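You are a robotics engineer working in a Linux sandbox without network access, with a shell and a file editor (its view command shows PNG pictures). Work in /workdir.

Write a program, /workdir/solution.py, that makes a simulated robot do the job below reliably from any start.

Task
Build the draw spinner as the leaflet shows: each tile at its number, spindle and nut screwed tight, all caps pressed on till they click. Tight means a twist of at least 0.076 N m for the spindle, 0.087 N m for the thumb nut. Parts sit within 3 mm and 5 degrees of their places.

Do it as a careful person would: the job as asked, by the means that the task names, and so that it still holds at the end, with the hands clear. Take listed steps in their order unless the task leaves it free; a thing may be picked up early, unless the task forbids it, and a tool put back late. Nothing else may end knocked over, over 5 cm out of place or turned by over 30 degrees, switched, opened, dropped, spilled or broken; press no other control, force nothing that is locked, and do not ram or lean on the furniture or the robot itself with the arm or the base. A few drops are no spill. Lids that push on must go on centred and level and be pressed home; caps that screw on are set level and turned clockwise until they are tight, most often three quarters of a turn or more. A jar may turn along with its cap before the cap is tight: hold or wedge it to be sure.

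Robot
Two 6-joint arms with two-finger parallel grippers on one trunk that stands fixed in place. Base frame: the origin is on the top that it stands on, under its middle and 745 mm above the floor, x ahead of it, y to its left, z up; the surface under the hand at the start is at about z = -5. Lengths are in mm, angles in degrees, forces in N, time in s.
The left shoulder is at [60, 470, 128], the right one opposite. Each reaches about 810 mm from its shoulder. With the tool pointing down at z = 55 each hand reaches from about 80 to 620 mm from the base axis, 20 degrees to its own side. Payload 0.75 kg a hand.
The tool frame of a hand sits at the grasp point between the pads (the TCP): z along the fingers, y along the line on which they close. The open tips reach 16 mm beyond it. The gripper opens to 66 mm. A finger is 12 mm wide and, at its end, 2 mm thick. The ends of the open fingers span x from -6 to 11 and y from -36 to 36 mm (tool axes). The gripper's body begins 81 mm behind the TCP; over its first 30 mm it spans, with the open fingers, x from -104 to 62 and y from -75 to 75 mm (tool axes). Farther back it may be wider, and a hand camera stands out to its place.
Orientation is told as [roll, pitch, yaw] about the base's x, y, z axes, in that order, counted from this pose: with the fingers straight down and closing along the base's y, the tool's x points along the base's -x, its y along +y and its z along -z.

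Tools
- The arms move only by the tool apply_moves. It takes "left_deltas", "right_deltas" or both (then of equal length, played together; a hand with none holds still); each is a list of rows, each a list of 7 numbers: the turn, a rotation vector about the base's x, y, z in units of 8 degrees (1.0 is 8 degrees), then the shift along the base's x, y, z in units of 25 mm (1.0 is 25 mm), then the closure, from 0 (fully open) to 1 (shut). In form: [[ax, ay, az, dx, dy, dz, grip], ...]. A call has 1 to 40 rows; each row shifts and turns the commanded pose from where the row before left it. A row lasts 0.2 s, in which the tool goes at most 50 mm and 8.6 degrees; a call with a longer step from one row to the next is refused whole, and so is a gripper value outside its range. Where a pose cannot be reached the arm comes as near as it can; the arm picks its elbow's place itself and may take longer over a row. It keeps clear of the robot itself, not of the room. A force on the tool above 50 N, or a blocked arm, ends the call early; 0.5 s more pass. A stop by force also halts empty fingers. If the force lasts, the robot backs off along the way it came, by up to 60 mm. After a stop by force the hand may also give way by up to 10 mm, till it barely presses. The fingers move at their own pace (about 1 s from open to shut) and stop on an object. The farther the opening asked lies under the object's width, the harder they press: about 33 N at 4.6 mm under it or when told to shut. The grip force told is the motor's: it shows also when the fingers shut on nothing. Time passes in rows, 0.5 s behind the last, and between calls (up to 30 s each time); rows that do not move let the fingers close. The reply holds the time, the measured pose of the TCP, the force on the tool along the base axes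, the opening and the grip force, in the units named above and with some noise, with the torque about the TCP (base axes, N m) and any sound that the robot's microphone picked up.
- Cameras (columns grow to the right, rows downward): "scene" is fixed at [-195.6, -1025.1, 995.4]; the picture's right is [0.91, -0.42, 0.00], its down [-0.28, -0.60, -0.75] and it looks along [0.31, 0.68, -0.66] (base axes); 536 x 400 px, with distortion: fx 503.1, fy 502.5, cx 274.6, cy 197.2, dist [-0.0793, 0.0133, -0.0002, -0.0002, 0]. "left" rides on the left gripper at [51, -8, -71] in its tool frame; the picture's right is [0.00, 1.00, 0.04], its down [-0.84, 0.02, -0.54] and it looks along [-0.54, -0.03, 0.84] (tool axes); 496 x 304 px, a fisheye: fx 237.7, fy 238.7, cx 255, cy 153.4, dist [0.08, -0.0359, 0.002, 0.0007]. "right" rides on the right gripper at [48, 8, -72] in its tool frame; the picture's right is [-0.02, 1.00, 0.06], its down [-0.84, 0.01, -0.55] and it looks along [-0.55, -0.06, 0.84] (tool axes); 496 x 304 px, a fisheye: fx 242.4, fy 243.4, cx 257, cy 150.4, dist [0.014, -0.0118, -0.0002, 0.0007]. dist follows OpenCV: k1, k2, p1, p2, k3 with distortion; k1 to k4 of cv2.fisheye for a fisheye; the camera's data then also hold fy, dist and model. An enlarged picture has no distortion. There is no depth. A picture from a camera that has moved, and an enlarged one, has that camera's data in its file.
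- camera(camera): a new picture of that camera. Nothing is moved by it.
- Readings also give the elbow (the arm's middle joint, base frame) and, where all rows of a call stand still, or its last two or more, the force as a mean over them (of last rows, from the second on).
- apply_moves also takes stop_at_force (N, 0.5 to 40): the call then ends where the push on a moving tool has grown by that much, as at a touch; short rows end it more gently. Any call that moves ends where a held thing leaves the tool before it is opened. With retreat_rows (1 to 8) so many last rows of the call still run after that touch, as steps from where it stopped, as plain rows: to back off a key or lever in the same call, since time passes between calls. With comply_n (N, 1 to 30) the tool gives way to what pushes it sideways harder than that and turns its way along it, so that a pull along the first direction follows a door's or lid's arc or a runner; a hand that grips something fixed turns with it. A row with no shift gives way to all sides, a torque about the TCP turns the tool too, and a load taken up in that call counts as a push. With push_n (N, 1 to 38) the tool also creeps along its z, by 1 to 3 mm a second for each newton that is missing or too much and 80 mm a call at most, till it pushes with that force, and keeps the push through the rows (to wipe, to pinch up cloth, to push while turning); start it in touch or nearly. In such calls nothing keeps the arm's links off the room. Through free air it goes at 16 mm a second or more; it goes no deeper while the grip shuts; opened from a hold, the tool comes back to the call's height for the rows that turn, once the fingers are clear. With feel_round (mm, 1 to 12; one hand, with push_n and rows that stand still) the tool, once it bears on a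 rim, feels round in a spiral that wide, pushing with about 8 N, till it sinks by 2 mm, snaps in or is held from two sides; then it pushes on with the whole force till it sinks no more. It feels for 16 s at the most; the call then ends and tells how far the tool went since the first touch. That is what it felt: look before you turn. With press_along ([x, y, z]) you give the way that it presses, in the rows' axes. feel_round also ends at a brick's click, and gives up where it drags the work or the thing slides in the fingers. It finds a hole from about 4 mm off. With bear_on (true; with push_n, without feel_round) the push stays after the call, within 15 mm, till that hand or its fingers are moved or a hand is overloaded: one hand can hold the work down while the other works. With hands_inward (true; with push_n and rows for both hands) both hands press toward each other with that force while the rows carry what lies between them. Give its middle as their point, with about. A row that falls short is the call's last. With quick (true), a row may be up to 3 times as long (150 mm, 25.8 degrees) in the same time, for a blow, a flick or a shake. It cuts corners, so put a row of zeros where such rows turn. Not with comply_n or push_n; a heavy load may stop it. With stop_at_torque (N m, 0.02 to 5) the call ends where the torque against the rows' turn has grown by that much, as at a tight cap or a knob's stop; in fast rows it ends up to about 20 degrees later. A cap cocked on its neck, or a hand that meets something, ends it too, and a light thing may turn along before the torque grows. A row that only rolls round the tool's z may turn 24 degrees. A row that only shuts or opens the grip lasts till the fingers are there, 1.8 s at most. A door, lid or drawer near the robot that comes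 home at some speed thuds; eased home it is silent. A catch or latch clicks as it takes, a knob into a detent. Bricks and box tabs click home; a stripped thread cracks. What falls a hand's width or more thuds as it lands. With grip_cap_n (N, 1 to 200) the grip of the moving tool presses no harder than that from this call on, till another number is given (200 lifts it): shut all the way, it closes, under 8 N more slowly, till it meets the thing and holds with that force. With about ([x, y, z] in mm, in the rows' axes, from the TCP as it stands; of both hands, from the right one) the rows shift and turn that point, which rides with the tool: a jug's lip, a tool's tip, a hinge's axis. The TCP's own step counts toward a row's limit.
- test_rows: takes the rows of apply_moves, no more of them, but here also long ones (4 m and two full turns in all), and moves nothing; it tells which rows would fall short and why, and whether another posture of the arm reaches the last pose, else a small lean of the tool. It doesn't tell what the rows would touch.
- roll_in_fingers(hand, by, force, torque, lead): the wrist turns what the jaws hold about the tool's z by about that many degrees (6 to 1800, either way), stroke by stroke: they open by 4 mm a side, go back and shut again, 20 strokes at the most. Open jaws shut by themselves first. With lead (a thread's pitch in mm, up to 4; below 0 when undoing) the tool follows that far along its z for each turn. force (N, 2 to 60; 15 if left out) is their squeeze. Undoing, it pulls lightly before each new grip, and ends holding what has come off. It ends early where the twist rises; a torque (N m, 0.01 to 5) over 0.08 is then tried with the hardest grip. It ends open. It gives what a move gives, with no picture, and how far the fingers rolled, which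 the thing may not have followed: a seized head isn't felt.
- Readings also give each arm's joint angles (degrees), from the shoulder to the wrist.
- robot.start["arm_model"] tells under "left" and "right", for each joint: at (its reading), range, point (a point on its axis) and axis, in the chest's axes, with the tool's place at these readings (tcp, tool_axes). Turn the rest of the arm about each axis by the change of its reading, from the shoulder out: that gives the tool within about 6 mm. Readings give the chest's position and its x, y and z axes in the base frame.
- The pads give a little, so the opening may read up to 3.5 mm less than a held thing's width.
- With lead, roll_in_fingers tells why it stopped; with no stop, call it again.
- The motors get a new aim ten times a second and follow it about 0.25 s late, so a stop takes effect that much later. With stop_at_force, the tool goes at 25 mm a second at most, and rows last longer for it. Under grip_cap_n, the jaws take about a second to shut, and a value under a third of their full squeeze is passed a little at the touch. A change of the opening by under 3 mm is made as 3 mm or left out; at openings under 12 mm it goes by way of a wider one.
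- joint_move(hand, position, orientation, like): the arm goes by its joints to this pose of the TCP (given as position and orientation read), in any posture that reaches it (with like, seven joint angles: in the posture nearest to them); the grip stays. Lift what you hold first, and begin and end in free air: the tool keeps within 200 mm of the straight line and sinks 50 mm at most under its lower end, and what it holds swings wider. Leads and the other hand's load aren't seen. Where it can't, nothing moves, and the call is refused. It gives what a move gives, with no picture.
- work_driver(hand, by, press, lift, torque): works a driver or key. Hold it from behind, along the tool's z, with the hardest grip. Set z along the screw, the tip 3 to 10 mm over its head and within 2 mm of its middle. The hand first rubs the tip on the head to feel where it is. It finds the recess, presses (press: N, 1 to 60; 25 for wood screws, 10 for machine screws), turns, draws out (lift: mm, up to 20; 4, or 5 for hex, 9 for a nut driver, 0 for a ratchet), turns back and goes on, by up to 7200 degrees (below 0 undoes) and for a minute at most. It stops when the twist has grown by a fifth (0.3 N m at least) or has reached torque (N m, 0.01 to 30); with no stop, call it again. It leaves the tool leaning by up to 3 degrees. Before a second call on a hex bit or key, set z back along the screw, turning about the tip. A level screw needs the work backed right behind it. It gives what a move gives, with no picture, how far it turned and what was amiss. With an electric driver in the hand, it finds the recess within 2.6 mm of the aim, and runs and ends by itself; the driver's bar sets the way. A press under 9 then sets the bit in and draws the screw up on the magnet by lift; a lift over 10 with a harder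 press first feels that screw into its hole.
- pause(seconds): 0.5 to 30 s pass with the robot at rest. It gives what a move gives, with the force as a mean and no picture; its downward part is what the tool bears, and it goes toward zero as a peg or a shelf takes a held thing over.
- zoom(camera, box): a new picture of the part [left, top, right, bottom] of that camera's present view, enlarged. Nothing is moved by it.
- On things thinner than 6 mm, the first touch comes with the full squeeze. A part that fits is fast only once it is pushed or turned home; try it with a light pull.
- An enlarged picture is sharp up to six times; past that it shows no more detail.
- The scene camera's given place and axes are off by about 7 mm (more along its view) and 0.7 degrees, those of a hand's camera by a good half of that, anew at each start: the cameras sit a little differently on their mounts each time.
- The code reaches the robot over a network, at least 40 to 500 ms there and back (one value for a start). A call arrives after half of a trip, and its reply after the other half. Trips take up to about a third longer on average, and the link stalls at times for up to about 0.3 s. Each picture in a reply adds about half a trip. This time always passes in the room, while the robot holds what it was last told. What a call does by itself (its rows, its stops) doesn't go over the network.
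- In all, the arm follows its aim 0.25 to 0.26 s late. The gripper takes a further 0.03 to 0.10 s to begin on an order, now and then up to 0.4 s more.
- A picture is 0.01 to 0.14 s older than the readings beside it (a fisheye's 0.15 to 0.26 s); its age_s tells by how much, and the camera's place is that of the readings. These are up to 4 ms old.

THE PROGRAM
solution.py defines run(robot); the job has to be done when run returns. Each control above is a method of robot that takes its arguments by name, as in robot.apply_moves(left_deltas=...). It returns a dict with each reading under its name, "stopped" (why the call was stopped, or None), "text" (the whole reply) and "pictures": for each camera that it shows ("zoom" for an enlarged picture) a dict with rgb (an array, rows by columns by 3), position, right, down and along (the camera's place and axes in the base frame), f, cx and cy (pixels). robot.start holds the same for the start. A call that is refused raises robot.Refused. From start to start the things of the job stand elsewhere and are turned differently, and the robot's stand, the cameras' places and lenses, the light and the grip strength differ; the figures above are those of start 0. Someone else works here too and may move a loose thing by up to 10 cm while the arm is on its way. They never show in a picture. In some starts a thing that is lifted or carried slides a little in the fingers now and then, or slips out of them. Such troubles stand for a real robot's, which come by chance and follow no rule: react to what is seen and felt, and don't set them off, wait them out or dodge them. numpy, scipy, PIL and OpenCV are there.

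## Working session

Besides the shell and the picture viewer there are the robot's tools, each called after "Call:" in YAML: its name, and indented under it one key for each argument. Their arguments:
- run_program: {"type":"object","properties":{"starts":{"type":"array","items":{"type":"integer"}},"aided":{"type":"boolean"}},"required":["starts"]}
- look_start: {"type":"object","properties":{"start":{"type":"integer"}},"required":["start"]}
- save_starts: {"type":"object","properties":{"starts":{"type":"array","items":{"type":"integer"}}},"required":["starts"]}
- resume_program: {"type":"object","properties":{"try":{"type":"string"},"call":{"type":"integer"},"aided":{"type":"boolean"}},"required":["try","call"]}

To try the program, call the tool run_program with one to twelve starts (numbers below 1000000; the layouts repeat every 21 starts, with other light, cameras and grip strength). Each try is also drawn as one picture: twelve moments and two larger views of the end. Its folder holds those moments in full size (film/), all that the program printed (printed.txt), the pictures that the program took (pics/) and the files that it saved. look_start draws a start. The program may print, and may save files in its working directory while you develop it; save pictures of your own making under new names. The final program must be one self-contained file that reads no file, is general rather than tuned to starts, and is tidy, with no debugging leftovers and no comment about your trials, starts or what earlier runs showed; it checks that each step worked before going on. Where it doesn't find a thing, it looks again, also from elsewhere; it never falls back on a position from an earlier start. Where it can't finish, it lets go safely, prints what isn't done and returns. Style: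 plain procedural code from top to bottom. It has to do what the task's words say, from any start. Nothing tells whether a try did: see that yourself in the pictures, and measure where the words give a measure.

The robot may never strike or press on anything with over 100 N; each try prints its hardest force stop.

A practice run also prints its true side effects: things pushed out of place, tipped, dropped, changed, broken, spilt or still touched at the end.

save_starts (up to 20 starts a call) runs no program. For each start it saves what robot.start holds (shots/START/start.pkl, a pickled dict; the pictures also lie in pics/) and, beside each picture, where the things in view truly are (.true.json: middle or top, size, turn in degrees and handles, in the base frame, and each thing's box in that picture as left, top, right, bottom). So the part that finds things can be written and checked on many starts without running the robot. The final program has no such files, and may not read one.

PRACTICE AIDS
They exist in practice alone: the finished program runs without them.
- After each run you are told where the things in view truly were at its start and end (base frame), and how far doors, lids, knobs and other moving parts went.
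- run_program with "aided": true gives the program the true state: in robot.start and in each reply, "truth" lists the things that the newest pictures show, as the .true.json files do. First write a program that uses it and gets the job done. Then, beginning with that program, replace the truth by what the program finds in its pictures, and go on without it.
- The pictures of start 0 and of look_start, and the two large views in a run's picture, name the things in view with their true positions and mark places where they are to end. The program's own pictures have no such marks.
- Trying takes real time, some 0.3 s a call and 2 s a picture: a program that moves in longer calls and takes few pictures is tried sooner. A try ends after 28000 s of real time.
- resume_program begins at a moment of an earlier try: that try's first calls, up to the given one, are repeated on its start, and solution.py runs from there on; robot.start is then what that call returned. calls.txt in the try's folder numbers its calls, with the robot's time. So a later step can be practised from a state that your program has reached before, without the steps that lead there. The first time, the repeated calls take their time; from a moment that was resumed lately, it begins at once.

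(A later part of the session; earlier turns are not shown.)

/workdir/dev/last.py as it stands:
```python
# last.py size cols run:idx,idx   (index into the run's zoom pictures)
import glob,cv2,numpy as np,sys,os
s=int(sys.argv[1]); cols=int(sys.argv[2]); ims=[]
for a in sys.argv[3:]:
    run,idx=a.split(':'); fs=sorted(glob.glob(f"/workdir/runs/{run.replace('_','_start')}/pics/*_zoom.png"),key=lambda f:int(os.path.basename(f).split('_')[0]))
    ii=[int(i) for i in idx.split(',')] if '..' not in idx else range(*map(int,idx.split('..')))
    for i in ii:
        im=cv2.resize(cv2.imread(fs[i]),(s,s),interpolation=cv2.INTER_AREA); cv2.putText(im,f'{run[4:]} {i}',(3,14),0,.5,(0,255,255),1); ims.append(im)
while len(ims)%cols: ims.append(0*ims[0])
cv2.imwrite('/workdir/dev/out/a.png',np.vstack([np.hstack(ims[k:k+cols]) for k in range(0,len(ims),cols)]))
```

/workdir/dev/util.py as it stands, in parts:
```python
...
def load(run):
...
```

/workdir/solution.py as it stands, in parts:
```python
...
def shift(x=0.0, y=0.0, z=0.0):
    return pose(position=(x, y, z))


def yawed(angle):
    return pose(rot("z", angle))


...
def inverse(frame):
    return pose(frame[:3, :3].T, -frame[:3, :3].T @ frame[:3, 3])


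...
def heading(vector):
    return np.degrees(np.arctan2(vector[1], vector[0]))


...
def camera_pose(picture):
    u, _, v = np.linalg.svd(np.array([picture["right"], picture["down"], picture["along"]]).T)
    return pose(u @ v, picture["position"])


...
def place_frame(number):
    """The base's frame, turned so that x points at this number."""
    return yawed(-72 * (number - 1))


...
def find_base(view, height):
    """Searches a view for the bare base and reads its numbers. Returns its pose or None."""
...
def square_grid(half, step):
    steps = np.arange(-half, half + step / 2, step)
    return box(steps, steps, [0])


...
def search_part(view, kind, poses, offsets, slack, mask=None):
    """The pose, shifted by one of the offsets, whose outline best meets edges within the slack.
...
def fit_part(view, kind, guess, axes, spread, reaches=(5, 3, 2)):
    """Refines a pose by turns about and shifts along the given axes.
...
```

View /workdir/dev/out/a.png

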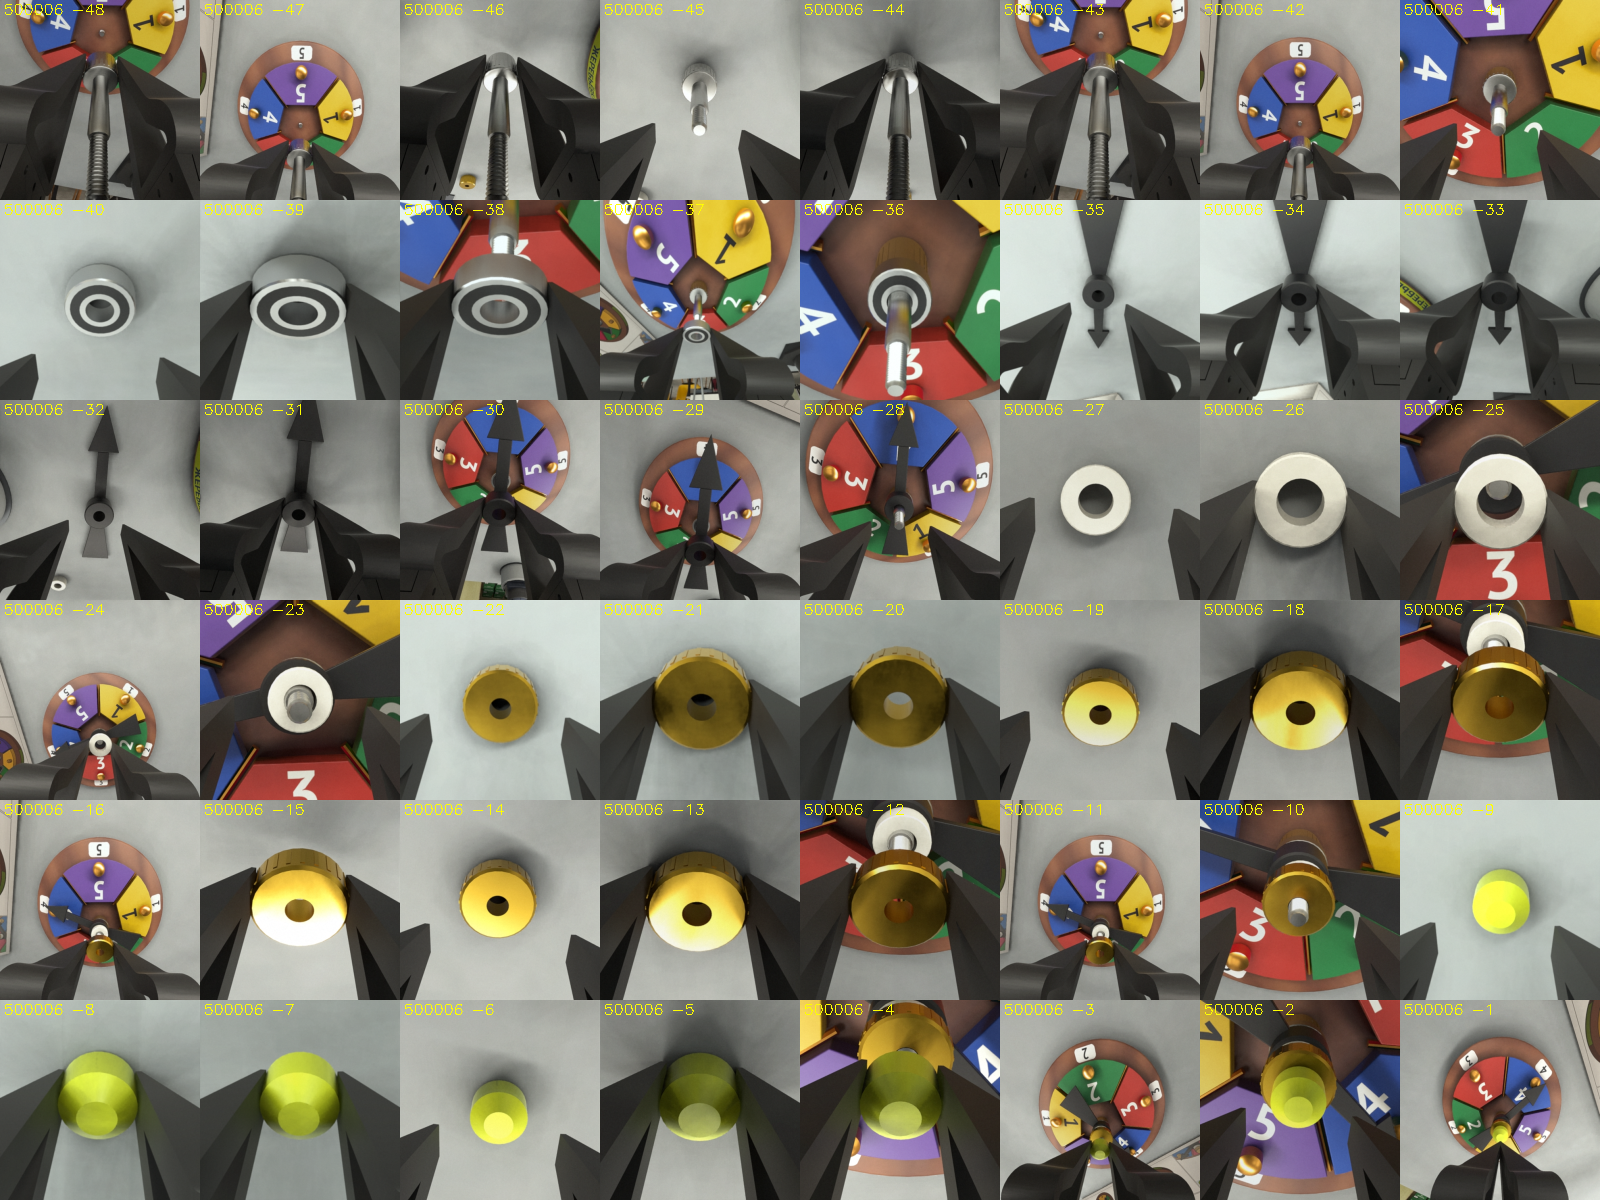

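```bash
cd /workdir && cat src/30_see.py src/40_base.py src/45_cal.py | grep -v '#dev$' | sed -n 85,400p; cat runs/045_start500006/pics/998_zoom.json; ls shots | head -50
```

```text
    return image


def pixels_and_normals(view, camera, points, tangents):
    pixels = project(view, points, camera)
    along = project(view, points + 0.1 * tangents, camera) - pixels
    along /= np.linalg.norm(along, axis=-1, keepdims=True) + 1e-9
    return pixels, np.stack([-along[..., 1], along[..., 0]], -1)


def find_edges(image, pixels, normals, reach):
    """The edge across each pixel: a fall of a plain image, any change of a colour image.

    Returns its offset along the normal, its strength and whether the place can be seen."""
    steps = np.arange(-reach - 2.5, reach + 2.6, 0.5)
    profile = sample(image, pixels[:, None] + steps[None, :, None] * normals[:, None])
    slope = -2 * ndimage.gaussian_filter1d(profile, 1.6, axis=1, order=1, mode="nearest",
                                           truncate=2.5)
    if slope.ndim == 3:
        slope = np.linalg.norm(slope, axis=2)
    hidden = np.isnan(slope)
    slope = np.nan_to_num(slope)
    best = (slope * np.exp(-0.5 * (steps / (1.2 * reach)) ** 2))[:, 4:-4].argmax(1) + 4
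    each = np.arange(len(best))
    before, peak, after = slope[each, best - 1], slope[each, best], slope[each, best + 1]
    fine = np.clip(0.5 * (before - after) / np.minimum(before - 2 * peak + after, -1e-9), -1, 1)
    visible = ~(hidden[each, best - 1] | hidden[each, best + 1] | hidden[:, len(steps) // 2])
    return steps[best] + 0.5 * fine, np.where(peak >= np.maximum(before, after), peak, 0), visible


def fit_outline(views, outline, camera_at, x, spread, reaches):
    """Adjusts x until a thing's outline lies on the edges in the views.

    camera_at(view, x) is the camera's pose in the thing's frame. outline(view, camera) lists the
    outline's pieces as (points, tangents, image, least strength). spread is the likely size of x.
    Returns x and, for each piece, its numbers of matched, of visible and of all points."""
    x, spread = np.array(x, float), np.array(spread, float)
    for reach in reaches:
        matches, counts = [], []
        for view in views:
            camera = camera_at(view, x)
            found = []
            for points, tangents, image, least in outline(view, camera):
                pixels, normals = pixels_and_normals(view, camera, points, tangents)
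                offset, strength, visible = find_edges(image, pixels, normals, reach)
                good = visible & (strength > least)
                found.append(np.c_[points, pixels + offset[:, None] * normals, normals][good])
                counts.append(((good & (abs(offset) < 1.2)).sum(), visible.sum(), len(points)))
            matches.append((view, np.vstack(found)))
        noise = 0.15 + reach / 8

        def misfit(x):
            errors = np.concatenate([((project(view, m[:, :3], camera_at(view, x)) - m[:, 3:5])
                                      * m[:, 5:]).sum(1) for view, m in matches]) / noise
            return np.r_[np.sign(errors) * np.sqrt(np.log1p(errors ** 2)) / 2, x / spread]

        x = least_squares(misfit, x, x_scale=spread, max_nfev=12).x
    return x, np.array(counts)


def segment(start, end, count):
    """Points and tangents along a straight edge, without its corners."""
    start, end = np.array(start, float), np.array(end, float)
    points = start + np.linspace(0, 1, count + 2)[1:-1, None] * (end - start)
    return points, np.tile((end - start) / np.linalg.norm(end - start), (count, 1))


def circle(radius, z, count=48):
    a = np.linspace(0, 2 * np.pi, count, endpoint=False)
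    return (np.c_[radius * np.cos(a), radius * np.sin(a), np.full(count, z)],
            np.c_[-np.sin(a), np.cos(a), np.zeros(count)])


def box(xs, ys, zs):
    return np.array(list(itertools.product(xs, ys, zs)), float)


def joined(pieces):
    return tuple(np.vstack(column) for column in zip(*pieces))


def lathe(*profile):
    return np.vstack([circle(radius, z)[0] for radius, z in profile])


def prism(half_outline, height):
    return np.array([(x, side * y, z) for x, y in half_outline for side in (1, -1)
                     for z in (0, height)])


def silhouette(view, camera, solids, spacing):
    """Points and tangents along the outer contour of a group of convex solids."""
    hulls, pieces = [], []
    for corners in solids:
        pixels = project(view, corners, camera).astype(np.float32)
        order = cv2.convexHull(pixels, clockwise=True, returnPoints=False).ravel()
        hulls.append(pixels[order])
        loop = corners[np.r_[order, order[0]]]
        sides = np.diff(loop, axis=0)
        lengths = np.linalg.norm(sides, axis=1) + 1e-9
        places = np.arange(spacing / 2, lengths.sum(), spacing)
        k = np.searchsorted(lengths.cumsum(), places)
        tangents = sides[k] / lengths[k, None]
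        pieces.append((loop[k + 1] - (lengths.cumsum()[k] - places)[:, None] * tangents, tangents))
    owners = np.concatenate([np.full(len(piece[0]), k) for k, piece in enumerate(pieces)])
    points, tangents = joined(pieces)
    free = [all(k == owner or cv2.pointPolygonTest(hull, pixel, True) < -0.5
                for k, hull in enumerate(hulls))
            for owner, pixel in zip(owners, project(view, points, camera).tolist())]
    return points[free], tangents[free]


def from_above(view, image, frame, xs, ys):
    """The image redrawn on a grid in a frame's xy plane: rows follow xs, columns follow ys."""
    x, y = np.meshgrid(xs, ys, indexing="ij")
    return sample(image, project(view, np.dstack([x, y, 0 * x]), inverse(frame) @ view["camera"]))


def balanced(view):
    """The picture divided by the table's colour, with the fingers left out."""
    rgb = view["rgb"]
    some = rgb[::4, ::4][~view["fingers"][::4, ::4]]
    grey = some[(some.min(1) > 0.3) & (np.ptp(some, axis=1) < 0.2 * some.max(1))]
    return masked(view, rgb / (np.median(grey, axis=0) if len(grey) > 50 else np.float32(0.7)))


# ---------------------------------------------------------------- the base

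BASE_RADIUS, BASE_ROUNDING, BASE_HEIGHT = 120.0, 3.8, 25.0
LABEL_CIRCLE, LABEL_WIDTH, LABEL_HEIGHT = 106.0, 30.2, 16.2
STUD_CIRCLE, STUD_HEIGHT = 80.0, 22.0
NUMBERS = (1, 2, 3, 4, 5)
DIGIT_STROKES = {
    1: [(28, 32), (52, 15), (52, 79), (30, 79), (68, 79)],
    2: [(28, 20), (42, 15), (56, 19), (60, 32), (52, 52), (28, 79), (68, 79)],
    3: [(30, 17), (62, 17), (42, 45), (58, 48), (65, 62), (58, 76), (44, 80), (30, 77)],
    4: [(58, 82), (58, 15), (22, 59), (73, 59)],
    5: [(65, 17), (34, 17), (34, 44), (52, 45), (64, 58), (60, 74), (44, 80), (29, 77)]}


def place_frame(number):
    """The base's frame, turned so that x points at this number."""
    return yawed(-72 * (number - 1))


def label_edges():
    near, far = LABEL_CIRCLE - LABEL_HEIGHT / 2, LABEL_CIRCLE + LABEL_HEIGHT / 2
    side = LABEL_WIDTH / 2
    points, tangents = joined([segment((far, 2 - side, 0), (far, side - 2, 0), 9),
                               segment((far - 2, side, 0), (near + 2, side, 0), 5),
                               segment((near, side - 2, 0), (near, 2 - side, 0), 9),
                               segment((near + 2, -side, 0), (far - 2, -side, 0), 5)])
    return joined([(apply(place_frame(n), points), apply(place_frame(n), tangents))
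                   for n in NUMBERS])


def rim_edges(eye):
    """The line along which the rounded rim stands against the table."""
    outward, tangents = circle(1.0, 0.0, 120)
    core = outward * (BASE_RADIUS - BASE_ROUNDING) - [0, 0, BASE_ROUNDING]
    out, up = ((eye - core) * outward).sum(1), eye[2] + BASE_ROUNDING
    angle = np.arctan2(up, out) - np.arccos(np.minimum(BASE_ROUNDING / np.hypot(out, up), 1))
    points = core + BASE_ROUNDING * (np.cos(angle)[:, None] * outward
                                     + np.sin(angle)[:, None] * [0, 0, 1])
    return points[angle > 0], tangents[angle > 0]


def fit_base(view, guess, reaches, spread=(2, 2, 4, 12, 12, 8), with_labels=True):
    """The base's pose in this view and how many points of its rim and labels match."""
    wood = masked(view, view["rgb"][..., 0] - 2 * view["rgb"][..., 2])
    white = masked(view, view["rgb"][..., 2])
    labels = [(*label_edges(), white, 0.06)] if with_labels else []
    x, counts = fit_outline([view],
                            lambda _, camera: [(*rim_edges(camera[:3, 3]), wood, 0.04)] + labels,
                            lambda _, x: inverse(guess @ nudge(x)) @ view["camera"],
                            np.zeros(6), spread, reaches)
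    return guess @ nudge(x), counts


def digit_image(number):
    image = np.zeros((96, 96), np.float32)
    cv2.polylines(image, [np.array(DIGIT_STROKES[number], np.int32)], False, 1, 9)
    return cv2.GaussianBlur(cv2.resize(image[8:88, 8:88], (24, 24), interpolation=cv2.INTER_AREA),
                            (0, 0), 1.2)


def read_digit(view, frame, height):
    """How like each of the digits 1 to 5 the dark print at a frame's origin is."""
    grid = np.linspace(-0.54, 0.54, 48) * height
    patch = from_above(view, masked(view, view["rgb"].mean(2)), frame, grid, grid)
    if np.isnan(patch).any() or patch.std() < 0.02:
        return np.zeros(5)
    ink = -cv2.resize(patch, (24, 24), interpolation=cv2.INTER_AREA).ravel()
    return np.array([np.corrcoef(ink, digit_image(n).ravel())[0, 1] for n in NUMBERS])


def spot_base(views, height):
    """Roughly where the views show a wooden disc of the base's size."""
    xs, ys = np.arange(-30, 650, 3.0), np.arange(-420, 420, 3.0)
    votes = np.zeros((len(xs), len(ys)))
    for view in views:
        flat = from_above(view, balanced(view), shift(z=height), xs, ys)
        red, green, blue = np.moveaxis(flat, 2, 0)
        votes += (red > 1.2 * green) & (red < 2.1 * green) & (green > 1.1 * blue)
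        votes -= (blue > 0.8 * red) & (blue < 1.2 * red) & (blue > 0.6)
    radius = 3 * np.hypot(*np.mgrid[-46:47, -46:47])
    disc = (radius < BASE_RADIUS - 2) * 1.0 - (abs(radius - BASE_RADIUS - 10) < 8)
    score = cv2.filter2D(np.sign(votes), -1, disc, borderType=cv2.BORDER_CONSTANT)
    i, j = np.unravel_index(score.argmax(), score.shape)
    return shift(xs[i], ys[j], height)


def find_base(view, height):
    """Searches a view for the bare base and reads its numbers. Returns its pose or None."""
    base, _ = fit_base(view, spot_base([view], height), (14, 7, 3), with_labels=False)
    ring = np.stack([circle(LABEL_CIRCLE + d, 0, 360)[0] for d in (-6, 0, 6)])
    white = sample(masked(view, view["rgb"][..., 2]), project(view, apply(base, ring)))
    white = np.nan_to_num(white).reshape(15, 72).sum(0)
    base = base @ yawed(ndimage.uniform_filter1d(white, 16, mode="wrap").argmax())
    base, counts = fit_base(view, base, (5, 3, 2, 2))
    likeness = [read_digit(view, base @ place_frame(n) @ shift(LABEL_CIRCLE), 12.2)
                for n in NUMBERS]
    scores = np.array([np.trace(np.roll(likeness, -k, axis=0)) for k in range(5)])
    if counts[0, 0] < 35 or counts[1, 0] < 50 or np.diff(np.sort(scores))[-1] < 0.3:
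        return None
    return base @ place_frame(scores.argmax() + 1)


# ---------------------------------------------------------------- calibration

def upright_tool(x, y, z, yaw=0.0):
    return pose(rot("z", yaw) @ DOWN, (x, y, z))


def finger_edges(view, _):
    corners = FINGER_OUTLINE + [0, view["opening"] / 2, 0]
    points, tangents = joined([segment(a, b, count)
                               for a, b, count in zip(corners, corners[1:], (14, 1, 6, 20))])
    dark = -np.minimum(view["rgb"].mean(2), 0.6)
    return [(points * [1, side, 1], tangents * [side, 1, side], dark, 0.03) for side in (1, -1)]


def calibrate_camera(robot, hand):
    """Finds the camera's true place on the hand from the fingers' outline at three openings."""
    views = []
    for opening in (20, 43, FULL_OPENING):
        set_fingers(robot, hand, opening)
        views.append(look_at(robot, hand, apply(tool_pose(hand), TIPS - [0, 0, 10]), 48))
    told = arms[hand]["told_mount"]
    x, counts = fit_outline(views, finger_edges, lambda _, x: told @ nudge(x), np.zeros(6),
                            [0.35] * 3 + [5] * 3, (50, 30, 15, 8, 4, 2, 2))
    if counts[:, 0].sum() < 0.7 * counts[:, 2].sum():
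        return False
    arms[hand]["mount"] = told @ nudge(x)
    return True


def calibrate_arms(sightings):
    """Finds the joints' offsets with which all sightings of the base agree, and the base."""
    first, corners = sightings[0][1], circle(100, 0, 4)[0]
    in_tool = [inverse(view["tool"]) @ base for view, base in sightings]

    def adopt(x):
        table["base"] = pose(rot("z", x[3]), x[:3])
        table["z"] = x[2] - BASE_HEIGHT
        for hand, own in zip(HANDS, x[4:].reshape(2, 11)):
            arms[hand].update(flange=nudge(own[:6]), offsets=np.r_[own[6:], 0])

    def misfit(x):
        adopt(x)
        errors = np.ravel([apply(tool_pose(view["hand"], view["q"]) @ seen, corners)
                           - apply(table["base"], corners)
                           for (view, _), seen in zip(sightings, in_tool)]) / 0.4
        spread = [0.3, 0.3, 3, 1, 1, 1, 1.2, 0.7, 0.7, 2.5, 2] * 2
        return np.r_[errors / (1 + errors ** 2) ** 0.25, x[4:] / spread]

    adopt(least_squares(misfit, np.r_[first[:3, 3], heading(first[:, 0]), np.zeros(22)]).x)


def sight_base(robot, hand, base):
    """Looks at the base from several sides. Returns each view with the base's pose in it."""
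    sightings = []
    shoulder = arms[hand]["shoulder"]
    way, distance = heading(base[:3, 3] - shoulder), np.hypot(*(base[:3, 3] - shoulder)[:2])
    for nearer, aside, height, roll in ((0, 0, 200, 0), (150, 0, 200, 0), (0, -10, 170, 70),
                                        (0, 2, 170, 150), (0, 5, 170, -50), (0, 0, 150, -130)):
        bearing = way + aside * -SIDE[hand]
        x, y, _ = shoulder + rot("z", bearing)[:, 0] * (min(distance, 535) - nearer)
        move(robot, hand, upright_tool(x, y, height, bearing + roll * SIDE[hand]))
        view = look_at(robot, hand, base[:3, 3], 1.2 * BASE_RADIUS)
        found = find_base(view, base[2, 3])
        if found is not None:
            sightings.append((view, found))
    return sightings


{"position": [159.6, -305.4, 94.8], "right": [-0.8813, 0.4705, -0.0422], "down": [0.3988, 0.7889, 0.4677], "along": [0.2534, 0.3953, -0.8829], "f": 837.3, "cx": 280.6, "cy": 344.4, "age_s": 0.24}0
1
10
11
12
13
14
15
16
17
18
19
2
20
3
4
5
6
7
8
9
```

```bash
cd /workdir && nproc && cat > dev/w1.py <<'E'
import sys,glob,os,json,numpy as np,cv2
sys.path.insert(0,'/workdir')
import solution as S
from multiprocessing import Pool
cv2.setNumThreads(1)
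def view_of(f):
    p=json.load(open(f[:-4]+'.json')); p['rgb']=cv2.imread(f)[...,::-1]
    scale=min(1.0,600/p['f'])
    rgb=cv2.resize(p['rgb'].astype(np.float32)/255,None,fx=scale,fy=scale,interpolation=cv2.INTER_AREA)
    return dict(rgb=rgb,f=scale*p['f'],middle=scale*np.array([p['cx'],p['cy']])-0.5,camera=S.camera_pose(p),fingers=np.zeros(rgb.shape[:2],bool)),p['f']
def one(run):
    fs=sorted(glob.glob(run+"/pics/*_zoom.png"),key=lambda f:int(os.path.basename(f).split('_')[0]))
    out=[]
    for i in range(-34,0):
        v,f=view_of(fs[i])
        if f>480: continue
        try: b=S.find_base(v,20)
        except Exception as e: b=None
        if b is None: continue
        seat=b@S.shift(z=34)@S.place_frame(4)
        fr=S.search_part(v,'arrow',[seat@S.yawed(a) for a in np.arange(-12,12.1,1)],S.square_grid(1.4,0.7),0.8)
        fr,m,vis=S.fit_part(v,'arrow',fr,seat,[0.5,0.5,3,1,1,1])
        if m>0.4: out.append(f"{i}:{S.heading((S.inverse(seat)@fr)[:,0]):+.1f}({m:.2f})")
    return os.path.basename(run)+' '+' '.join(out)
runs=sum([sorted(glob.glob(f'runs/{r}_start*')) for r in sys.argv[1:]],[])
with Pool(4) as p:
    for l in p.imap(one,runs): print(l,flush=True)
E
python3 dev/w1.py 045 042 043 046 040
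```

```text
2
045_start500004 -19:-0.7(0.60) -11:-0.9(0.48) -3:-0.8(0.50) -1:-0.1(0.57)
045_start500005 -16:-0.4(0.78) -11:+0.0(0.52) -6:-1.5(0.49) -1:-1.4(0.65)
045_start500006 -24:+0.1(0.44) -16:-5.8(0.65) -11:-5.8(0.63) -3:-6.0(0.42) -1:-5.6(0.65)
045_start500007 -13:-0.1(0.74) -1:+0.1(0.42)
045_start500008 -16:-0.3(0.42) -11:-0.6(0.43) -6:-1.5(0.42) -3:-1.6(0.45) -1:-1.5(0.42)
045_start500009 -19:+0.1(0.54) -14:+0.3(0.67) -6:-0.2(0.59) -5:-0.2(0.60) -3:-0.2(0.58) -1:+0.2(0.40)
045_start500010 -16:+0.1(0.46) -6:-1.1(0.50) -3:-1.1(0.48)
045_start500011 -16:+0.6(0.53) -8:+0.4(0.59) -1:+0.7(0.57)
045_start500012 -17:-0.2(0.70) -13:+0.1(0.61) -8:+0.0(0.47) -3:+0.0(0.56) -1:-0.0(0.65)
045_start500013 -8:-0.5(0.51) -3:-0.3(0.54) -1:-0.2(0.51)
045_start500014 -8:-0.5(0.45) -1:-0.1(0.61)
045_start500015 -16:-0.2(0.59) -3:-0.1(0.61) -1:+0.2(0.52)
042_start75 -20:+2.6(0.82) -1:+2.2(0.45)
042_start76 -17:+0.8(0.82) -13:+0.7(0.77) -3:+0.8(0.52) -1:+0.8(0.49)
042_start77 -20:+0.2(0.79) -16:+0.8(0.50) -8:+0.2(0.53) -3:+0.4(0.42) -1:+0.1(0.58)
042_start78 -19:-0.6(0.69) -11:-0.6(0.56) -6:-0.7(0.57) -5:-0.8(0.54) -3:-0.8(0.57) -1:-0.4(0.64)
042_start79 -17:-0.4(0.78) -13:-0.5(0.77) -8:-0.2(0.43) -1:-0.8(0.56)
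042_start80 -8:-0.6(0.52) -3:-0.7(0.41) -1:-0.4(0.52)
042_start81 -13:+0.0(0.76) -8:+0.4(0.52) -3:-0.0(0.62) -1:-0.0(0.45)
042_start82 -17:+0.2(0.80) -13:+0.0(0.63) -8:+0.3(0.50) -3:-0.1(0.46) -1:-0.2(0.56)
042_start83 -20:-0.4(0.52) -11:-0.2(0.61) -8:-0.2(0.59) -3:-0.6(0.66) -1:-1.7(0.41)
042_start84 -17:+0.2(0.68) -13:+0.3(0.56) -8:+1.2(0.55) -3:+0.4(0.42) -1:+0.3(0.46)
042_start85 -20:+0.3(0.71) -16:+0.4(0.57) -8:+0.1(0.50) -3:+0.4(0.54) -1:+0.7(0.56)
042_start86 -13:+0.1(0.55) -8:+0.7(0.44) -3:+0.5(0.52) -1:+0.5(0.64)
043_start100005 -16:-0.5(0.74) -8:-0.6(0.53) -3:-0.4(0.55) -1:-0.2(0.63)
043_start100006 -11:-0.7(0.51) -6:-1.0(0.56) -5:-1.1(0.44) -3:-0.7(0.52) -1:-0.7(0.55)
043_start100007 -14:-0.2(0.55) -9:-0.0(0.63) -4:-0.1(0.48) -2:-0.1(0.67) -1:-0.0(0.66)
043_start100008 -20:+0.2(0.82) -16:+0.3(0.51) -11:+0.5(0.59) -6:+0.3(0.55) -3:+0.3(0.61) -1:+0.4(0.45)
043_start100009 -13:-0.0(0.53) -8:+0.2(0.62) -1:-0.3(0.49)
043_start100010 -25:+0.2(0.69) -21:+0.4(0.41) -13:+0.6(0.55) -8:+0.6(0.51) -3:+0.3(0.47) -1:+0.2(0.49)
043_start100011 -17:+0.2(0.62) -13:-0.1(0.55) -8:+0.4(0.42) -3:-0.1(0.41)
043_start100012 -20:+0.0(0.79) -16:+0.1(0.48) -8:-0.0(0.67) -3:-0.2(0.57) -1:-0.2(0.48)
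043_start100013 -13:-0.1(0.44) -8:+0.2(0.48) -3:+0.1(0.50)
043_start100014 -17:+0.0(0.74) -13:-0.2(0.73) -8:+0.2(0.56) -3:-0.1(0.46) -1:-0.1(0.51)
043_start100015 -20:+0.7(0.77) -16:+0.5(0.62) -13:+0.5(0.62) -8:+0.9(0.56) -3:+0.6(0.49) -1:+0.7(0.44)
043_start100016 -27:-0.1(0.82) -23:+0.0(0.59) -15:-0.5(0.59) -10:-0.1(0.46) -7:-0.2(0.44) -5:-0.6(0.52) -3:-0.2(0.44) -1:-0.2(0.63)
046_start500006 -19:+0.1(0.54) -11:+3.0(0.61) -1:+3.7(0.56)
046_start500011 -20:+0.3(0.85) -16:+0.4(0.51) -8:-0.0(0.60) -1:+0.0(0.60)
046_start75 -17:-1.0(0.77) -8:-0.8(0.59) -1:-1.1(0.47)
040_start55 
040_start63 
040_start65 -17:+6.2(0.67) -13:+6.2(0.50) -8:+6.2(0.44) -3:+6.3(0.40) -1:+6.4(0.55)
040_start66 
040_start67 
040_start68 
040_start69 
040_start70 
040_start71 
040_start72 
040_start73 
040_start74 
```

```bash
cd /workdir && cat > dev/w2.py <<'E'
import pickle,sys,numpy as np
for run in sys.argv[1:]:
    print('==',run)
    f=open(f'runs/{run}/log.pkl','rb'); last=None
    while True:
        try: n,name,kw,d,t=pickle.load(f)
        except EOFError: break
        for T in d.get('truth') or []:
            if 'arrow' in T['name'] and name in('zoom','camera'):
                cur=(T['centre'],T['yaw'],T['tilt'])
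                print(n,name,cur) if n>500 else 0
E
python3 dev/w2.py 046_start500006 040_start65; grep -n "DONE" runs/046_start500006/log.txt | tail -6;  grep -n "DONE" runs/040_start65/log.txt | tail -6
```

```text
== 046_start500006
504 zoom ([384.0, -380.0, 9.0], 55.0, 0)
516 zoom ([384.0, -380.0, 9.0], 55.0, 0)
521 zoom ([384.0, -380.0, 9.0], 55.0, 0)
536 zoom ([384.0, -380.0, 9.0], 55.0, 0)
544 zoom ([384.0, -380.0, 9.0], 55.0, 0)
550 zoom ([384.0, -380.0, 9.0], 55.0, 0)
551 zoom ([384.0, -380.0, 9.0], 55.0, 0)
564 zoom ([384.0, -380.0, 9.0], 55.0, 0)
568 zoom ([384.0, -380.0, 9.0], 55.0, 0)
578 camera ([384.0, -380.0, 9.0], 55.0, 0)
583 zoom ([384.0, -380.0, 9.0], 55.0, 0)
596 zoom ([384.0, -380.0, 9.0], 55.0, 0)
602 zoom ([384.0, -380.0, 9.0], 55.0, 0)
603 zoom ([384.0, -380.0, 9.0], 55.0, 0)
614 zoom ([384.0, -380.0, 9.0], 55.0, 0)
618 zoom ([384.0, -380.0, 9.0], 55.0, 0)
630 camera ([384.0, -380.0, 9.0], 55.0, 0)
636 zoom ([384.0, -380.0, 9.0], 55.0, 0)
642 zoom ([384.0, -380.0, 9.0], 55.0, 0)
647 zoom ([384.0, -380.0, 9.0], 55.0, 0)
657 zoom ([384.0, -380.0, 9.0], 55.0, 0)
665 zoom ([384.0, -380.0, 9.0], 55.0, 0)
670 zoom ([384.0, -380.0, 9.0], 55.0, 0)
671 zoom ([384.0, -380.0, 9.0], 55.0, 0)
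680 zoom ([384.0, -380.0, 9.0], 55.0, 0)
684 zoom ([384.0, -380.0, 9.0], 55.0, 0)
685 zoom ([384.0, -380.0, 9.0], 55.0, 0)
746 zoom ([384.0, -380.0, 9.0], 55.0, 0)
747 camera ([384.0, -380.0, 9.0], 55.0, 0)
753 zoom ([384.0, -380.0, 9.0], 55.0, 0)
760 zoom ([384.0, -380.0, 9.0], 55.0, 0)
766 zoom ([384.0, -380.0, 9.0], 55.0, 0)
767 zoom ([384.0, -380.0, 9.0], 55.0, 0)
788 zoom ([384.0, -380.0, 9.0], 55.0, 0)
789 camera ([384.0, -380.0, 9.0], 55.0, 0)
793 zoom ([384.0, -380.0, 9.0], 55.0, 0)
804 zoom ([384.0, -380.0, 9.0], 55.0, 0)
809 zoom ([149.0, -5.0, 35.0], 90.0, 0)
825 zoom ([149.0, -2.0, 9.0], 90.0, 0)
832 zoom ([150.0, -2.0, 9.0], 90.0, 0)
838 zoom ([358.0, 74.0, 127.0], -2.0, 0)
839 zoom ([358.0, 74.0, 127.0], -2.0, 0)
862 zoom ([357.0, 74.0, 68.0], -1.0, 0)
863 camera ([357.0, 74.0, 68.0], -1.0, 0)
868 zoom ([357.0, 74.0, 68.0], -1.0, 0)
877 zoom ([357.0, 74.0, 68.0], -1.0, 0)
883 zoom ([357.0, 74.0, 68.0], -1.0, 0)
884 zoom ([357.0, 74.0, 68.0], -1.0, 0)
905 zoom ([356.0, 74.0, 68.0], 2.0, 0)
906 camera ([356.0, 74.0, 68.0], 2.0, 0)
911 zoom ([356.0, 74.0, 68.0], 2.0, 0)
923 zoom ([356.0, 74.0, 68.0], 2.0, 0)
928 zoom ([356.0, 74.0, 68.0], 2.0, 0)
943 zoom ([356.0, 74.0, 68.0], 2.0, 0)
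952 zoom ([356.0, 74.0, 68.0], 2.0, 0)
958 zoom ([356.0, 74.0, 68.0], 2.0, 0)
959 zoom ([356.0, 74.0, 68.0], 2.0, 0)
1026 zoom ([356.0, 75.0, 68.0], 2.0, 0)
1027 camera ([356.0, 75.0, 68.0], 2.0, 0)
1033 zoom ([356.0, 75.0, 68.0], 2.0, 0)
1034 camera ([356.0, 75.0, 68.0], 2.0, 0)
1041 zoom ([356.0, 75.0, 68.0], 2.0, 0)
1042 zoom ([356.0, 75.0, 68.0], 2.0, 0)
1047 zoom ([356.0, 75.0, 68.0], 2.0, 0)
1056 zoom ([356.0, 75.0, 68.0], 2.0, 0)
1062 zoom ([356.0, 75.0, 68.0], 2.0, 0)
1063 zoom ([356.0, 75.0, 68.0], 2.0, 0)
1080 zoom ([356.0, 75.0, 68.0], 2.0, 0)
1085 zoom ([356.0, 75.0, 68.0], 2.0, 0)
1096 camera ([356.0, 75.0, 68.0], 2.0, 0)
== 040_start65
522 camera ([283.0, -492.0, 5.0], -32.0, 0)
527 zoom ([283.0, -492.0, 5.0], -32.0, 0)
539 zoom ([283.0, -492.0, 5.0], -32.0, 0)
545 zoom ([283.0, -492.0, 5.0], -32.0, 0)
546 zoom ([283.0, -492.0, 5.0], -32.0, 0)
561 zoom ([283.0, -492.0, 5.0], -32.0, 0)
565 zoom ([283.0, -492.0, 5.0], -32.0, 0)
578 camera ([283.0, -492.0, 5.0], -32.0, 0)
583 zoom ([283.0, -492.0, 5.0], -32.0, 0)
596 zoom ([283.0, -492.0, 5.0], -32.0, 0)
602 zoom ([283.0, -492.0, 5.0], -32.0, 0)
603 zoom ([283.0, -492.0, 5.0], -32.0, 0)
621 zoom ([283.0, -492.0, 5.0], -32.0, 0)
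625 zoom ([283.0, -492.0, 5.0], -32.0, 0)
639 camera ([283.0, -492.0, 5.0], -32.0, 0)
644 zoom ([283.0, -492.0, 5.0], -32.0, 0)
652 zoom ([283.0, -492.0, 5.0], -32.0, 0)
657 zoom ([283.0, -492.0, 5.0], -32.0, 0)
667 zoom ([283.0, -492.0, 5.0], -32.0, 0)
674 zoom ([283.0, -492.0, 5.0], -32.0, 0)
679 zoom ([283.0, -492.0, 5.0], -32.0, 0)
680 zoom ([283.0, -492.0, 5.0], -32.0, 0)
755 zoom ([283.0, -492.0, 5.0], -32.0, 0)
756 camera ([283.0, -492.0, 5.0], -32.0, 0)
761 zoom ([283.0, -492.0, 5.0], -32.0, 0)
773 zoom ([283.0, -492.0, 5.0], -32.0, 0)
779 zoom ([283.0, -492.0, 5.0], -32.0, 0)
780 zoom ([283.0, -492.0, 5.0], -32.0, 0)
802 zoom ([283.0, -492.0, 5.0], -32.0, 0)
803 camera ([283.0, -492.0, 5.0], -32.0, 0)
806 zoom ([283.0, -492.0, 5.0], -32.0, 0)
821 zoom ([283.0, -492.0, 5.0], -32.0, 0)
827 zoom ([258.0, 5.0, 129.0], -78.0, 1)
828 zoom ([258.0, 5.0, 129.0], -78.0, 1)
848 zoom ([257.0, 4.0, 65.0], -78.0, 0)
849 camera ([257.0, 4.0, 65.0], -78.0, 0)
854 zoom ([257.0, 4.0, 65.0], -78.0, 0)
861 zoom ([257.0, 4.0, 65.0], -78.0, 0)
867 zoom ([257.0, 4.0, 65.0], -78.0, 0)
868 zoom ([257.0, 4.0, 65.0], -78.0, 0)
887 zoom ([257.0, 4.0, 65.0], -78.0, 0)
888 camera ([257.0, 4.0, 65.0], -78.0, 0)
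894 zoom ([257.0, 4.0, 65.0], -78.0, 0)
903 zoom ([257.0, 4.0, 65.0], -78.0, 0)
909 zoom ([257.0, 4.0, 65.0], -78.0, 0)
910 zoom ([257.0, 4.0, 65.0], -78.0, 0)
978 zoom ([257.0, 4.0, 65.0], -78.0, 0)
979 camera ([257.0, 4.0, 65.0], -78.0, 0)
984 zoom ([257.0, 4.0, 65.0], -78.0, 0)
994 zoom ([257.0, 4.0, 65.0], -78.0, 0)
1000 zoom ([257.0, 4.0, 65.0], -78.0, 0)
1001 zoom ([257.0, 4.0, 65.0], -78.0, 0)
1018 zoom ([257.0, 4.0, 65.0], -78.0, 0)
1022 zoom ([257.0, 4.0, 65.0], -78.0, 0)
1034 camera ([257.0, 4.0, 65.0], -78.0, 0)
531:747 DONE spindle  1268.2 [([0.9, -0.8, 44.3], 144.0, 0)]
565:789 DONE bearing  1332.1 [([2.0, 1.2, 29.3], 39.0, 0)]
625:863 DONE arrow  1450.7 [([-5.8, 6.3, 44.3], -1.0, 0)]
661:906 DONE spacer  1520.5 [([1.2, -0.2, 59.3], -40.0, 0)]
741:1027 DONE thumb nut  1784.4 [([1.9, -0.3, 71.3], 105.0, 0)]
789:1096 DONE end cap  1901.3 [([1.8, 0.2, 87.3], 132.0, 0)]
543:756 DONE spindle  1270.5 [([-0.5, 1.5, 45.7], 127.0, 0)]
583:803 DONE bearing  1337.0 [([0.1, 1.6, 30.7], -162.0, 0)]
624:849 DONE arrow  1404.8 [([-7.2, 6.5, 45.7], -78.0, 0)]
656:888 DONE spacer  1467.5 [([-0.3, 1.7, 60.7], -89.0, 0)]
715:979 DONE thumb nut  1680.6 [([-0.6, 1.9, 72.7], -25.0, 0)]
761:1034 DONE end cap  1770.2 [([0.1, 1.7, 88.7], -151.0, 0)]
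```

```bash
cd /workdir && python3 dev/last.py 400 4 045_500006:-25,-24,-23,-17 040_65:-20,-19,-18,-17; sed -n '/^7[2-3][0-9]/p' runs/045_start500006/calls.txt | cut -c1-200 | head -5
```

```text
720 1198.8 s apply_moves
721 1202.5 s apply_moves
722 1205.0 s apply_moves
723 1206.1 s apply_moves
724 1207.9 s apply_moves
```

View /workdir/dev/out/a.png

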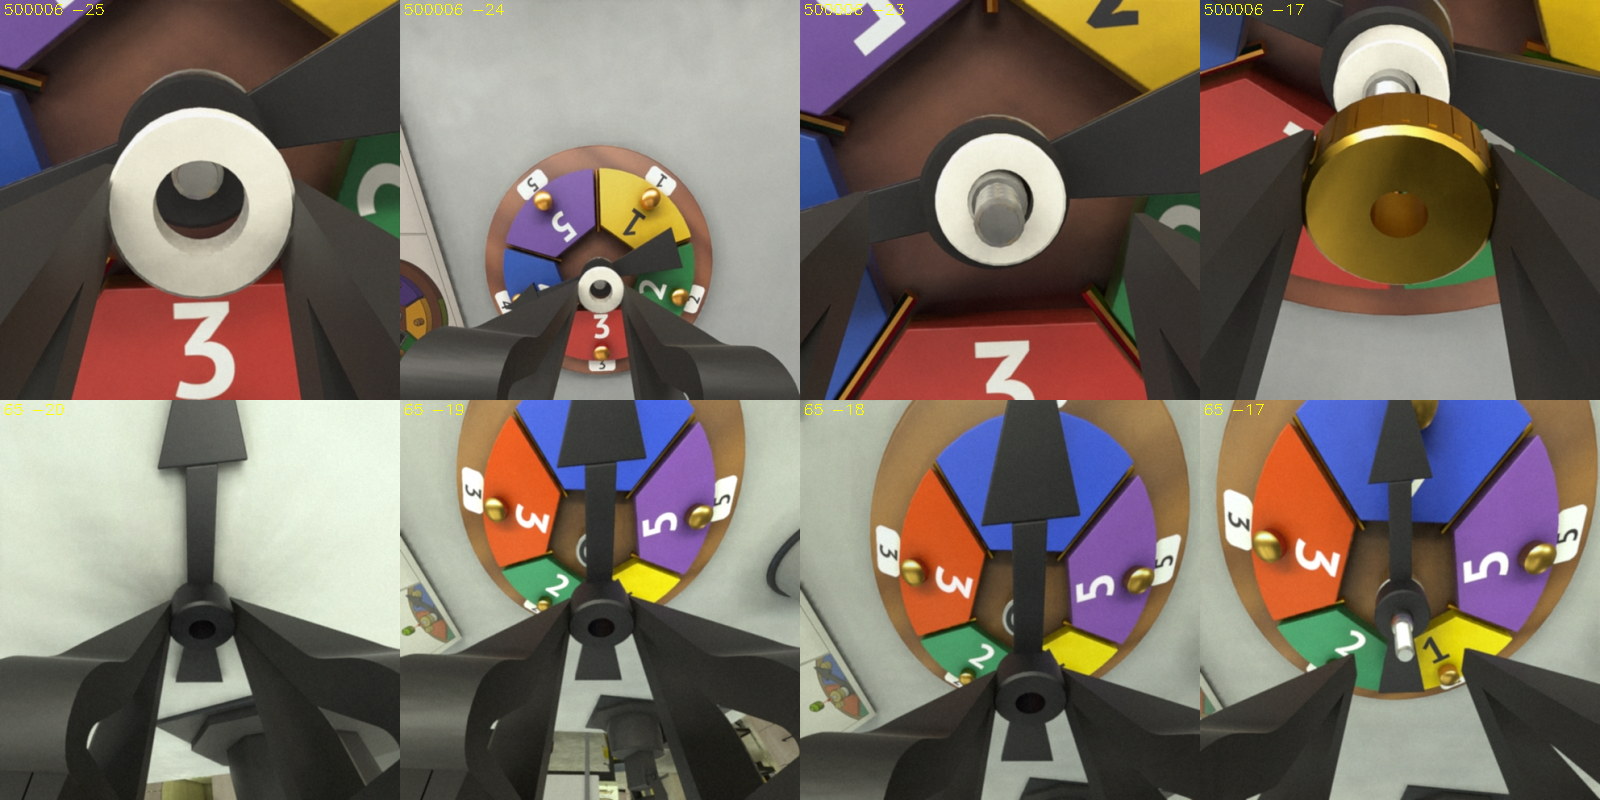

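```bash
cd /workdir && sed -n 583,626p runs/040_start65/log.txt | cut -c1-220; echo; sed -n 626,662p runs/046_start500006/log.txt | cut -c1-220; grep -n '#dev$' src/*.py | cut -c1-200
```

```text
803 DONE bearing  1337.0 [([0.1, 1.6, 30.7], -162.0, 0)]
803 PLAN None 41.57 arrow None right 41.57 41.57 lean -10 None [ 278.8 -487.4   -5.9] [257.2  13.   53.3]
806  close [ 0.  -0.1  0.2 -1.5 -0.7 -1.1] 0.82 0.95
808     settle [-0.2  1.2 -1.7] 1.84
809     settle [-1.  -0.3 -0.3] 0.34
810     settle [0.2 0.4 0.3] 3.61
810     lower [ 0.2  0.4 18.3] [ 0.  0. 18.] 0.58
811     lower [ 0.8  0.3 16.6] [ 0.   0.  15.7] 0.63
812     lower [ 1.9  0.1 14.4] [-0.2  0.  13.3] 0.53
813     lower [ 0.1  0.1 11.9] [-0.9  0.  11. ] 0.96
814     lower [ 0.  -0.  10.5] [-0.9  0.   8.7] 0.22
815     lower [-0.2  0.   8.3] [-0.9  0.   6.5] 0.68
816     lower [-0.2 -0.2  6.3] [-0.9  0.   4.2] 0.97
817     lower [-0.4  0.   4. ] [-0.9  0.   2. ] 1.61
818     lower [ 0.5 -0.1  1.8] [-0.9  0.  -0.2] 0.44
819     lower [ 0.2 -0.  -0.8] [-0.9  0.  -2. ] 1.46
819  at [ 0.2  0.  -0.8]
821  shut 27.5 33.3 [ 0.3 -0.5 -0.2 -0.1  0.3  0.4] 0.8 0.78
827  held 27.5 [-0. -0. -0.  0.  0. -0.] 0.77 0.72 0.73
828  base [ 0.  -0.  -0.   0.7 -0.3 -0. ] [63 67 33 39]
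830     settle [ 2.2 -1.3 -4.1] 1.91
831     settle [ 1.  -1.2  0.1] 2.61
832     settle [-0.5  0.  -1.9] 2.88
832  over [-0.5  0.  -1.9] 1.63
832     lower [-0.5  0.   6.6] [0.  0.  8.5] -0.14
833     lower [-0.3  0.3  4. ] [0.  0.  4.7] 0.67
834     lower [-0.3  0.5  0.6] [0. 0. 1.] 0.08
834     lower [-0.3  0.5 51.1] [ 0.   0.  51.5] 0.08
835     lower [-0.2  0.7 45.3] [ 0.   0.  45.8] 0.1
836     lower [-0.7  0.6 40.9] [ 0.  -0.1 40.1] 0.32
837     lower [-1.4 -0.5 34. ] [ 0.1 -0.2 34.4] -0.05
838     lower [-1.  -0.1 29.7] [ 0.6 -0.2 28.7] 1.46
839     lower [-0.5  0.4 23.5] [ 0.8 -0.2 23. ] 0.72
840     lower [-0.9 -0.4 17.4] [ 0.8 -0.2 17.3] -0.03
841     lower [-0.4  0.5 12. ] [ 1.  -0.2 11.7] 0.57
842     lower [-0.8 -0.4  6.5] [ 1.  -0.2  6. ] 1.57
843     lower [-0.6  0.3  1.1] [ 1.2 -0.2  0.4] 0.83
844     lower [-0.5  0.5  1. ] [ 1.2 -0.2 -1.1] 5.99
845  ON [-0.7  0.1 -0.5] [-1.7, -2.2, 2.1]
845  ON [-0.7  0.1 -0.5] [-1.7, -2.2, 2.1]
848  after [-0.5 -0.1 -1. ] 0.62 0.97
849 DONE arrow  1404.8 [([-7.2, 6.5, 45.7], -78.0, 0)]
849 PLAN None 113.67 spacer None right 113.67 113.67 lean 10 None [420.6 -86.   -6.2] [257.   13.7  73.3]
854  close [ 0.  -0.   0.  -0.2 -0.4 -0.9] 0.84 1.0

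863 PLAN None 122.64 spacer None left 122.64 122.64 lean -20 None [  97.3 -138.9   -2.1] [348.6  75.8  77.7]
868  close [-0.   0.  -0.   0.6 -1.9  1.5] 0.76 1.0
870     settle [-0.4  3.1 -3.8] -0.3
871     settle [ 0.2 -1.5  1.8] 2.87
872     settle [ 0.6 -1.2  1.2] 3.0
873     settle [0.7 0.5 0.4] 0.95
873     lower [ 0.7  0.5 18.4] [ 0.  0. 18.] -1.86
874     lower [ 0.7 -0.2  6.3] [-0.1  0.   4.3] 0.63
875     lower [ 0.7 -0.8  0. ] [-0.2  0.  -2. ] 0.28
875  at [ 0.7 -0.8  0. ]
877  shut 22.9 33.2 [-0.3  0.2  0.   0.1 -0.1  0.3]
883  held 22.9 [-0.  0.  0.  0. -0.  0.] 0.69 0.7 0.71
884  base [-0.   0.   0.1 -0.3  0.6  0.4] [72 76 52 53]
886     settle [-0.2  1.3 -1.7] 2.44
887     settle [ 0.1 -1.2  0.5] 3.77
888     settle [ 0.4 -0.9  1.2] 2.79
889     settle [ 0.8  0.2 -0.4] 1.74
890     settle [-0.3  0.3 -0.4] 3.17
890  over [-0.3  0.3 -0.4] 1.7
890     lower [-0.3  0.3  8.1] [0.  0.  8.5] 0.34
891     lower [-0.4 -0.2  5. ] [0.  0.  4.6] 0.86
892     lower [-0.6  0.1  1.9] [0.  0.  0.7] 1.56
893     lower [-0.6  0.4 -1.1] [ 0.1  0.  -1.2] 1.27
893     lower [-0.6  0.4 29.4] [ 0.1  0.  29.3] 1.27
894     lower [-0.4  0.  23.6] [ 0.1  0.  23.3] 0.86
895     lower [-0.8  0.1 17.8] [ 0.1  0.  17.4] 0.26
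896     lower [-0.7  0.5 11.4] [ 0.2  0.  11.6] 0.61
897     lower [-0.3 -0.   6.4] [ 0.4 -0.   5.7] 0.8
898     lower [-0.4 -0.3  1.6] [ 0.4 -0.  -0.1] 1.01
899     lower [-0.  -0.5  1.6] [ 0.4 -0.  -1.6] 3.03
900     lower [ 0.5 -0.8  1.4] [ 0.4 -0.  -3.2] 3.01
901     lower [ 0.6 -1.   1.4] [ 0.4  0.1 -4.7] 6.06
902  ON [ 0.5 -0.7 -0.1] [-0.4, 1.2, 3.1]
902  ON [ 0.5 -0.7 -0.1] [-0.4, 1.2, 3.1]
905  after [0.2 0.2 0.2] 0.75 1.0
906 DONE spacer  1520.5 [([1.2, -0.2, 59.3], -40.0, 0)]
906 PLAN None 12.97 thumb nut None right 10000.0 12.97 lean 10 thumb nut [ 180.7 -276.7   -1.8] [150.    0.   -1.3]
src/20_move.py:111:        log('    settle', miss, load_on(hand))  #dev
src/20_move.py:134:        log('    lower', off, asked, pressure(hand))  #dev
src/50_parts.py:274:            log(' found', part['kind'], part.get('number'), middle_of(part['kind'], part['pose']), part['match'])  #dev
src/60_plan.py:116:                    best['lean'] = lean  #dev
src/60_plan.py:209:    log('PLAN', plan.get('way'), plan['cost'], kind, part.get('number'), plan.get('hand'), first['cost'], second['cost'], 'lean', plan.get('lean'), plan.get('rests_as'), part['pose'
src/60_plan.py:247:    if best[0] > 1000: log('  TRAVEL COST', best[0], start[:3, 3], tool[:3, 3])  #dev
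src/70_hold.py:23:            log('CAMERA CALIBRATION FAILED', hand)  #dev
src/70_hold.py:32:        robot.note('leaflet')  #dev
src/70_hold.py:34:        log('sightings', len(own))  #dev
src/70_hold.py:41:    robot.note('cal', arms={h: {k: v for k, v in arms[h].items() if k != 'lens'} for h in HANDS}, table=table); log('BASE', six(table['base']))  #dev
src/70_hold.py:78:        robot.note('search'); log('search', hand, tool[:3, 3])  #dev
src/70_hold.py:121:            log('BASE AGAIN', six(inverse(table['base']) @ base))  #dev
src/70_hold.py:149:    robot.note('held', kind=kind, pose=frame); log(' held', now[hand + '_width'], six(inverse(pads) @ frame @ inverse(before) @ pads), *[f[1] for f in fits])  #dev
src/70_hold.py:163:    robot.note('close', kind=kind, pose=frame); log(' close', six(inverse(part['pose']) @ frame), matched, _)  #dev
src/70_hold.py:172:    log(' at', (tool_pose(hand) - tool)[:3, 3])  #dev
src/70_hold.py:183:    robot.note('shut', kind=kind, pose=frame); log(' shut', now[hand + '_width'], now[hand + '_grip_force'], six(inverse(part['pose']) @ frame))  #dev
src/70_hold.py:207:    log(' down', rests_as, six(frame), table['z'])  #dev
src/70_hold.py:240:        robot.note('base', pose=base); log(' base', six(inverse(table['base']) @ base), counts[:, :2].ravel())  #dev
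src/80_mount.py:25:        log(' ON' if -4.5 < off[2] < tolerance and np.hypot(*off[:2]) < 3.5 else ' STUCK', off, now[hand + '_force'])  #dev
src/80_mount.py:38:        log(' over', (tool_pose(hand) - over)[:3, 3], softness(hand))  #dev
src/80_mount.py:75:        log(' touch', hand, 'lean', np.degrees(np.arccos(-tool[2, 2])), (tool_pose(hand) - tool)[:3, 3], softness(hand))  #dev
src/80_mount.py:93:            log('  push', force, (tool_pose(hand) - tool)[:3, 3], now[hand + '_force'])  #dev
src/80_mount.py:97:        log(' PRESSED' if clicked(part) else ' NO CLICK', force, (tool_pose(hand) - tool)[:3, 3], now[hand + '_force'], joints(hand) - q)  #dev
src/80_mount.py:122:    log('  regrip', off, (tool_pose(hand) - tool_pose(hand, q))[:3, 3])  #dev
src/80_mount.py:132:        log('  twist', now[hand + '_torque'][2], friction, now[hand + '_width'], joints(hand)[5])  #dev
src/80_mount.py:159:        log('  stroke', joints(hand)[5] - start, now[hand + '_torque'][2], now[hand + '_force'], now[hand + '_width'], (tool_pose(hand) - table['base'])[:3, 3])  #dev
src/80_mount.py:183:        robot.note('after', kind=kind, pose=frame); log(' after', (frame - part["pose"])[:3, 3], matched, visible)  #dev
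src/90_run.py:81:        log('TROUBLE', reason, truth(robot, arguments[0]) if action is mount else '')  #dev
src/90_run.py:92:            log('DONE', *left[0], now['time'], truth(robot, left[0]))  #dev
```

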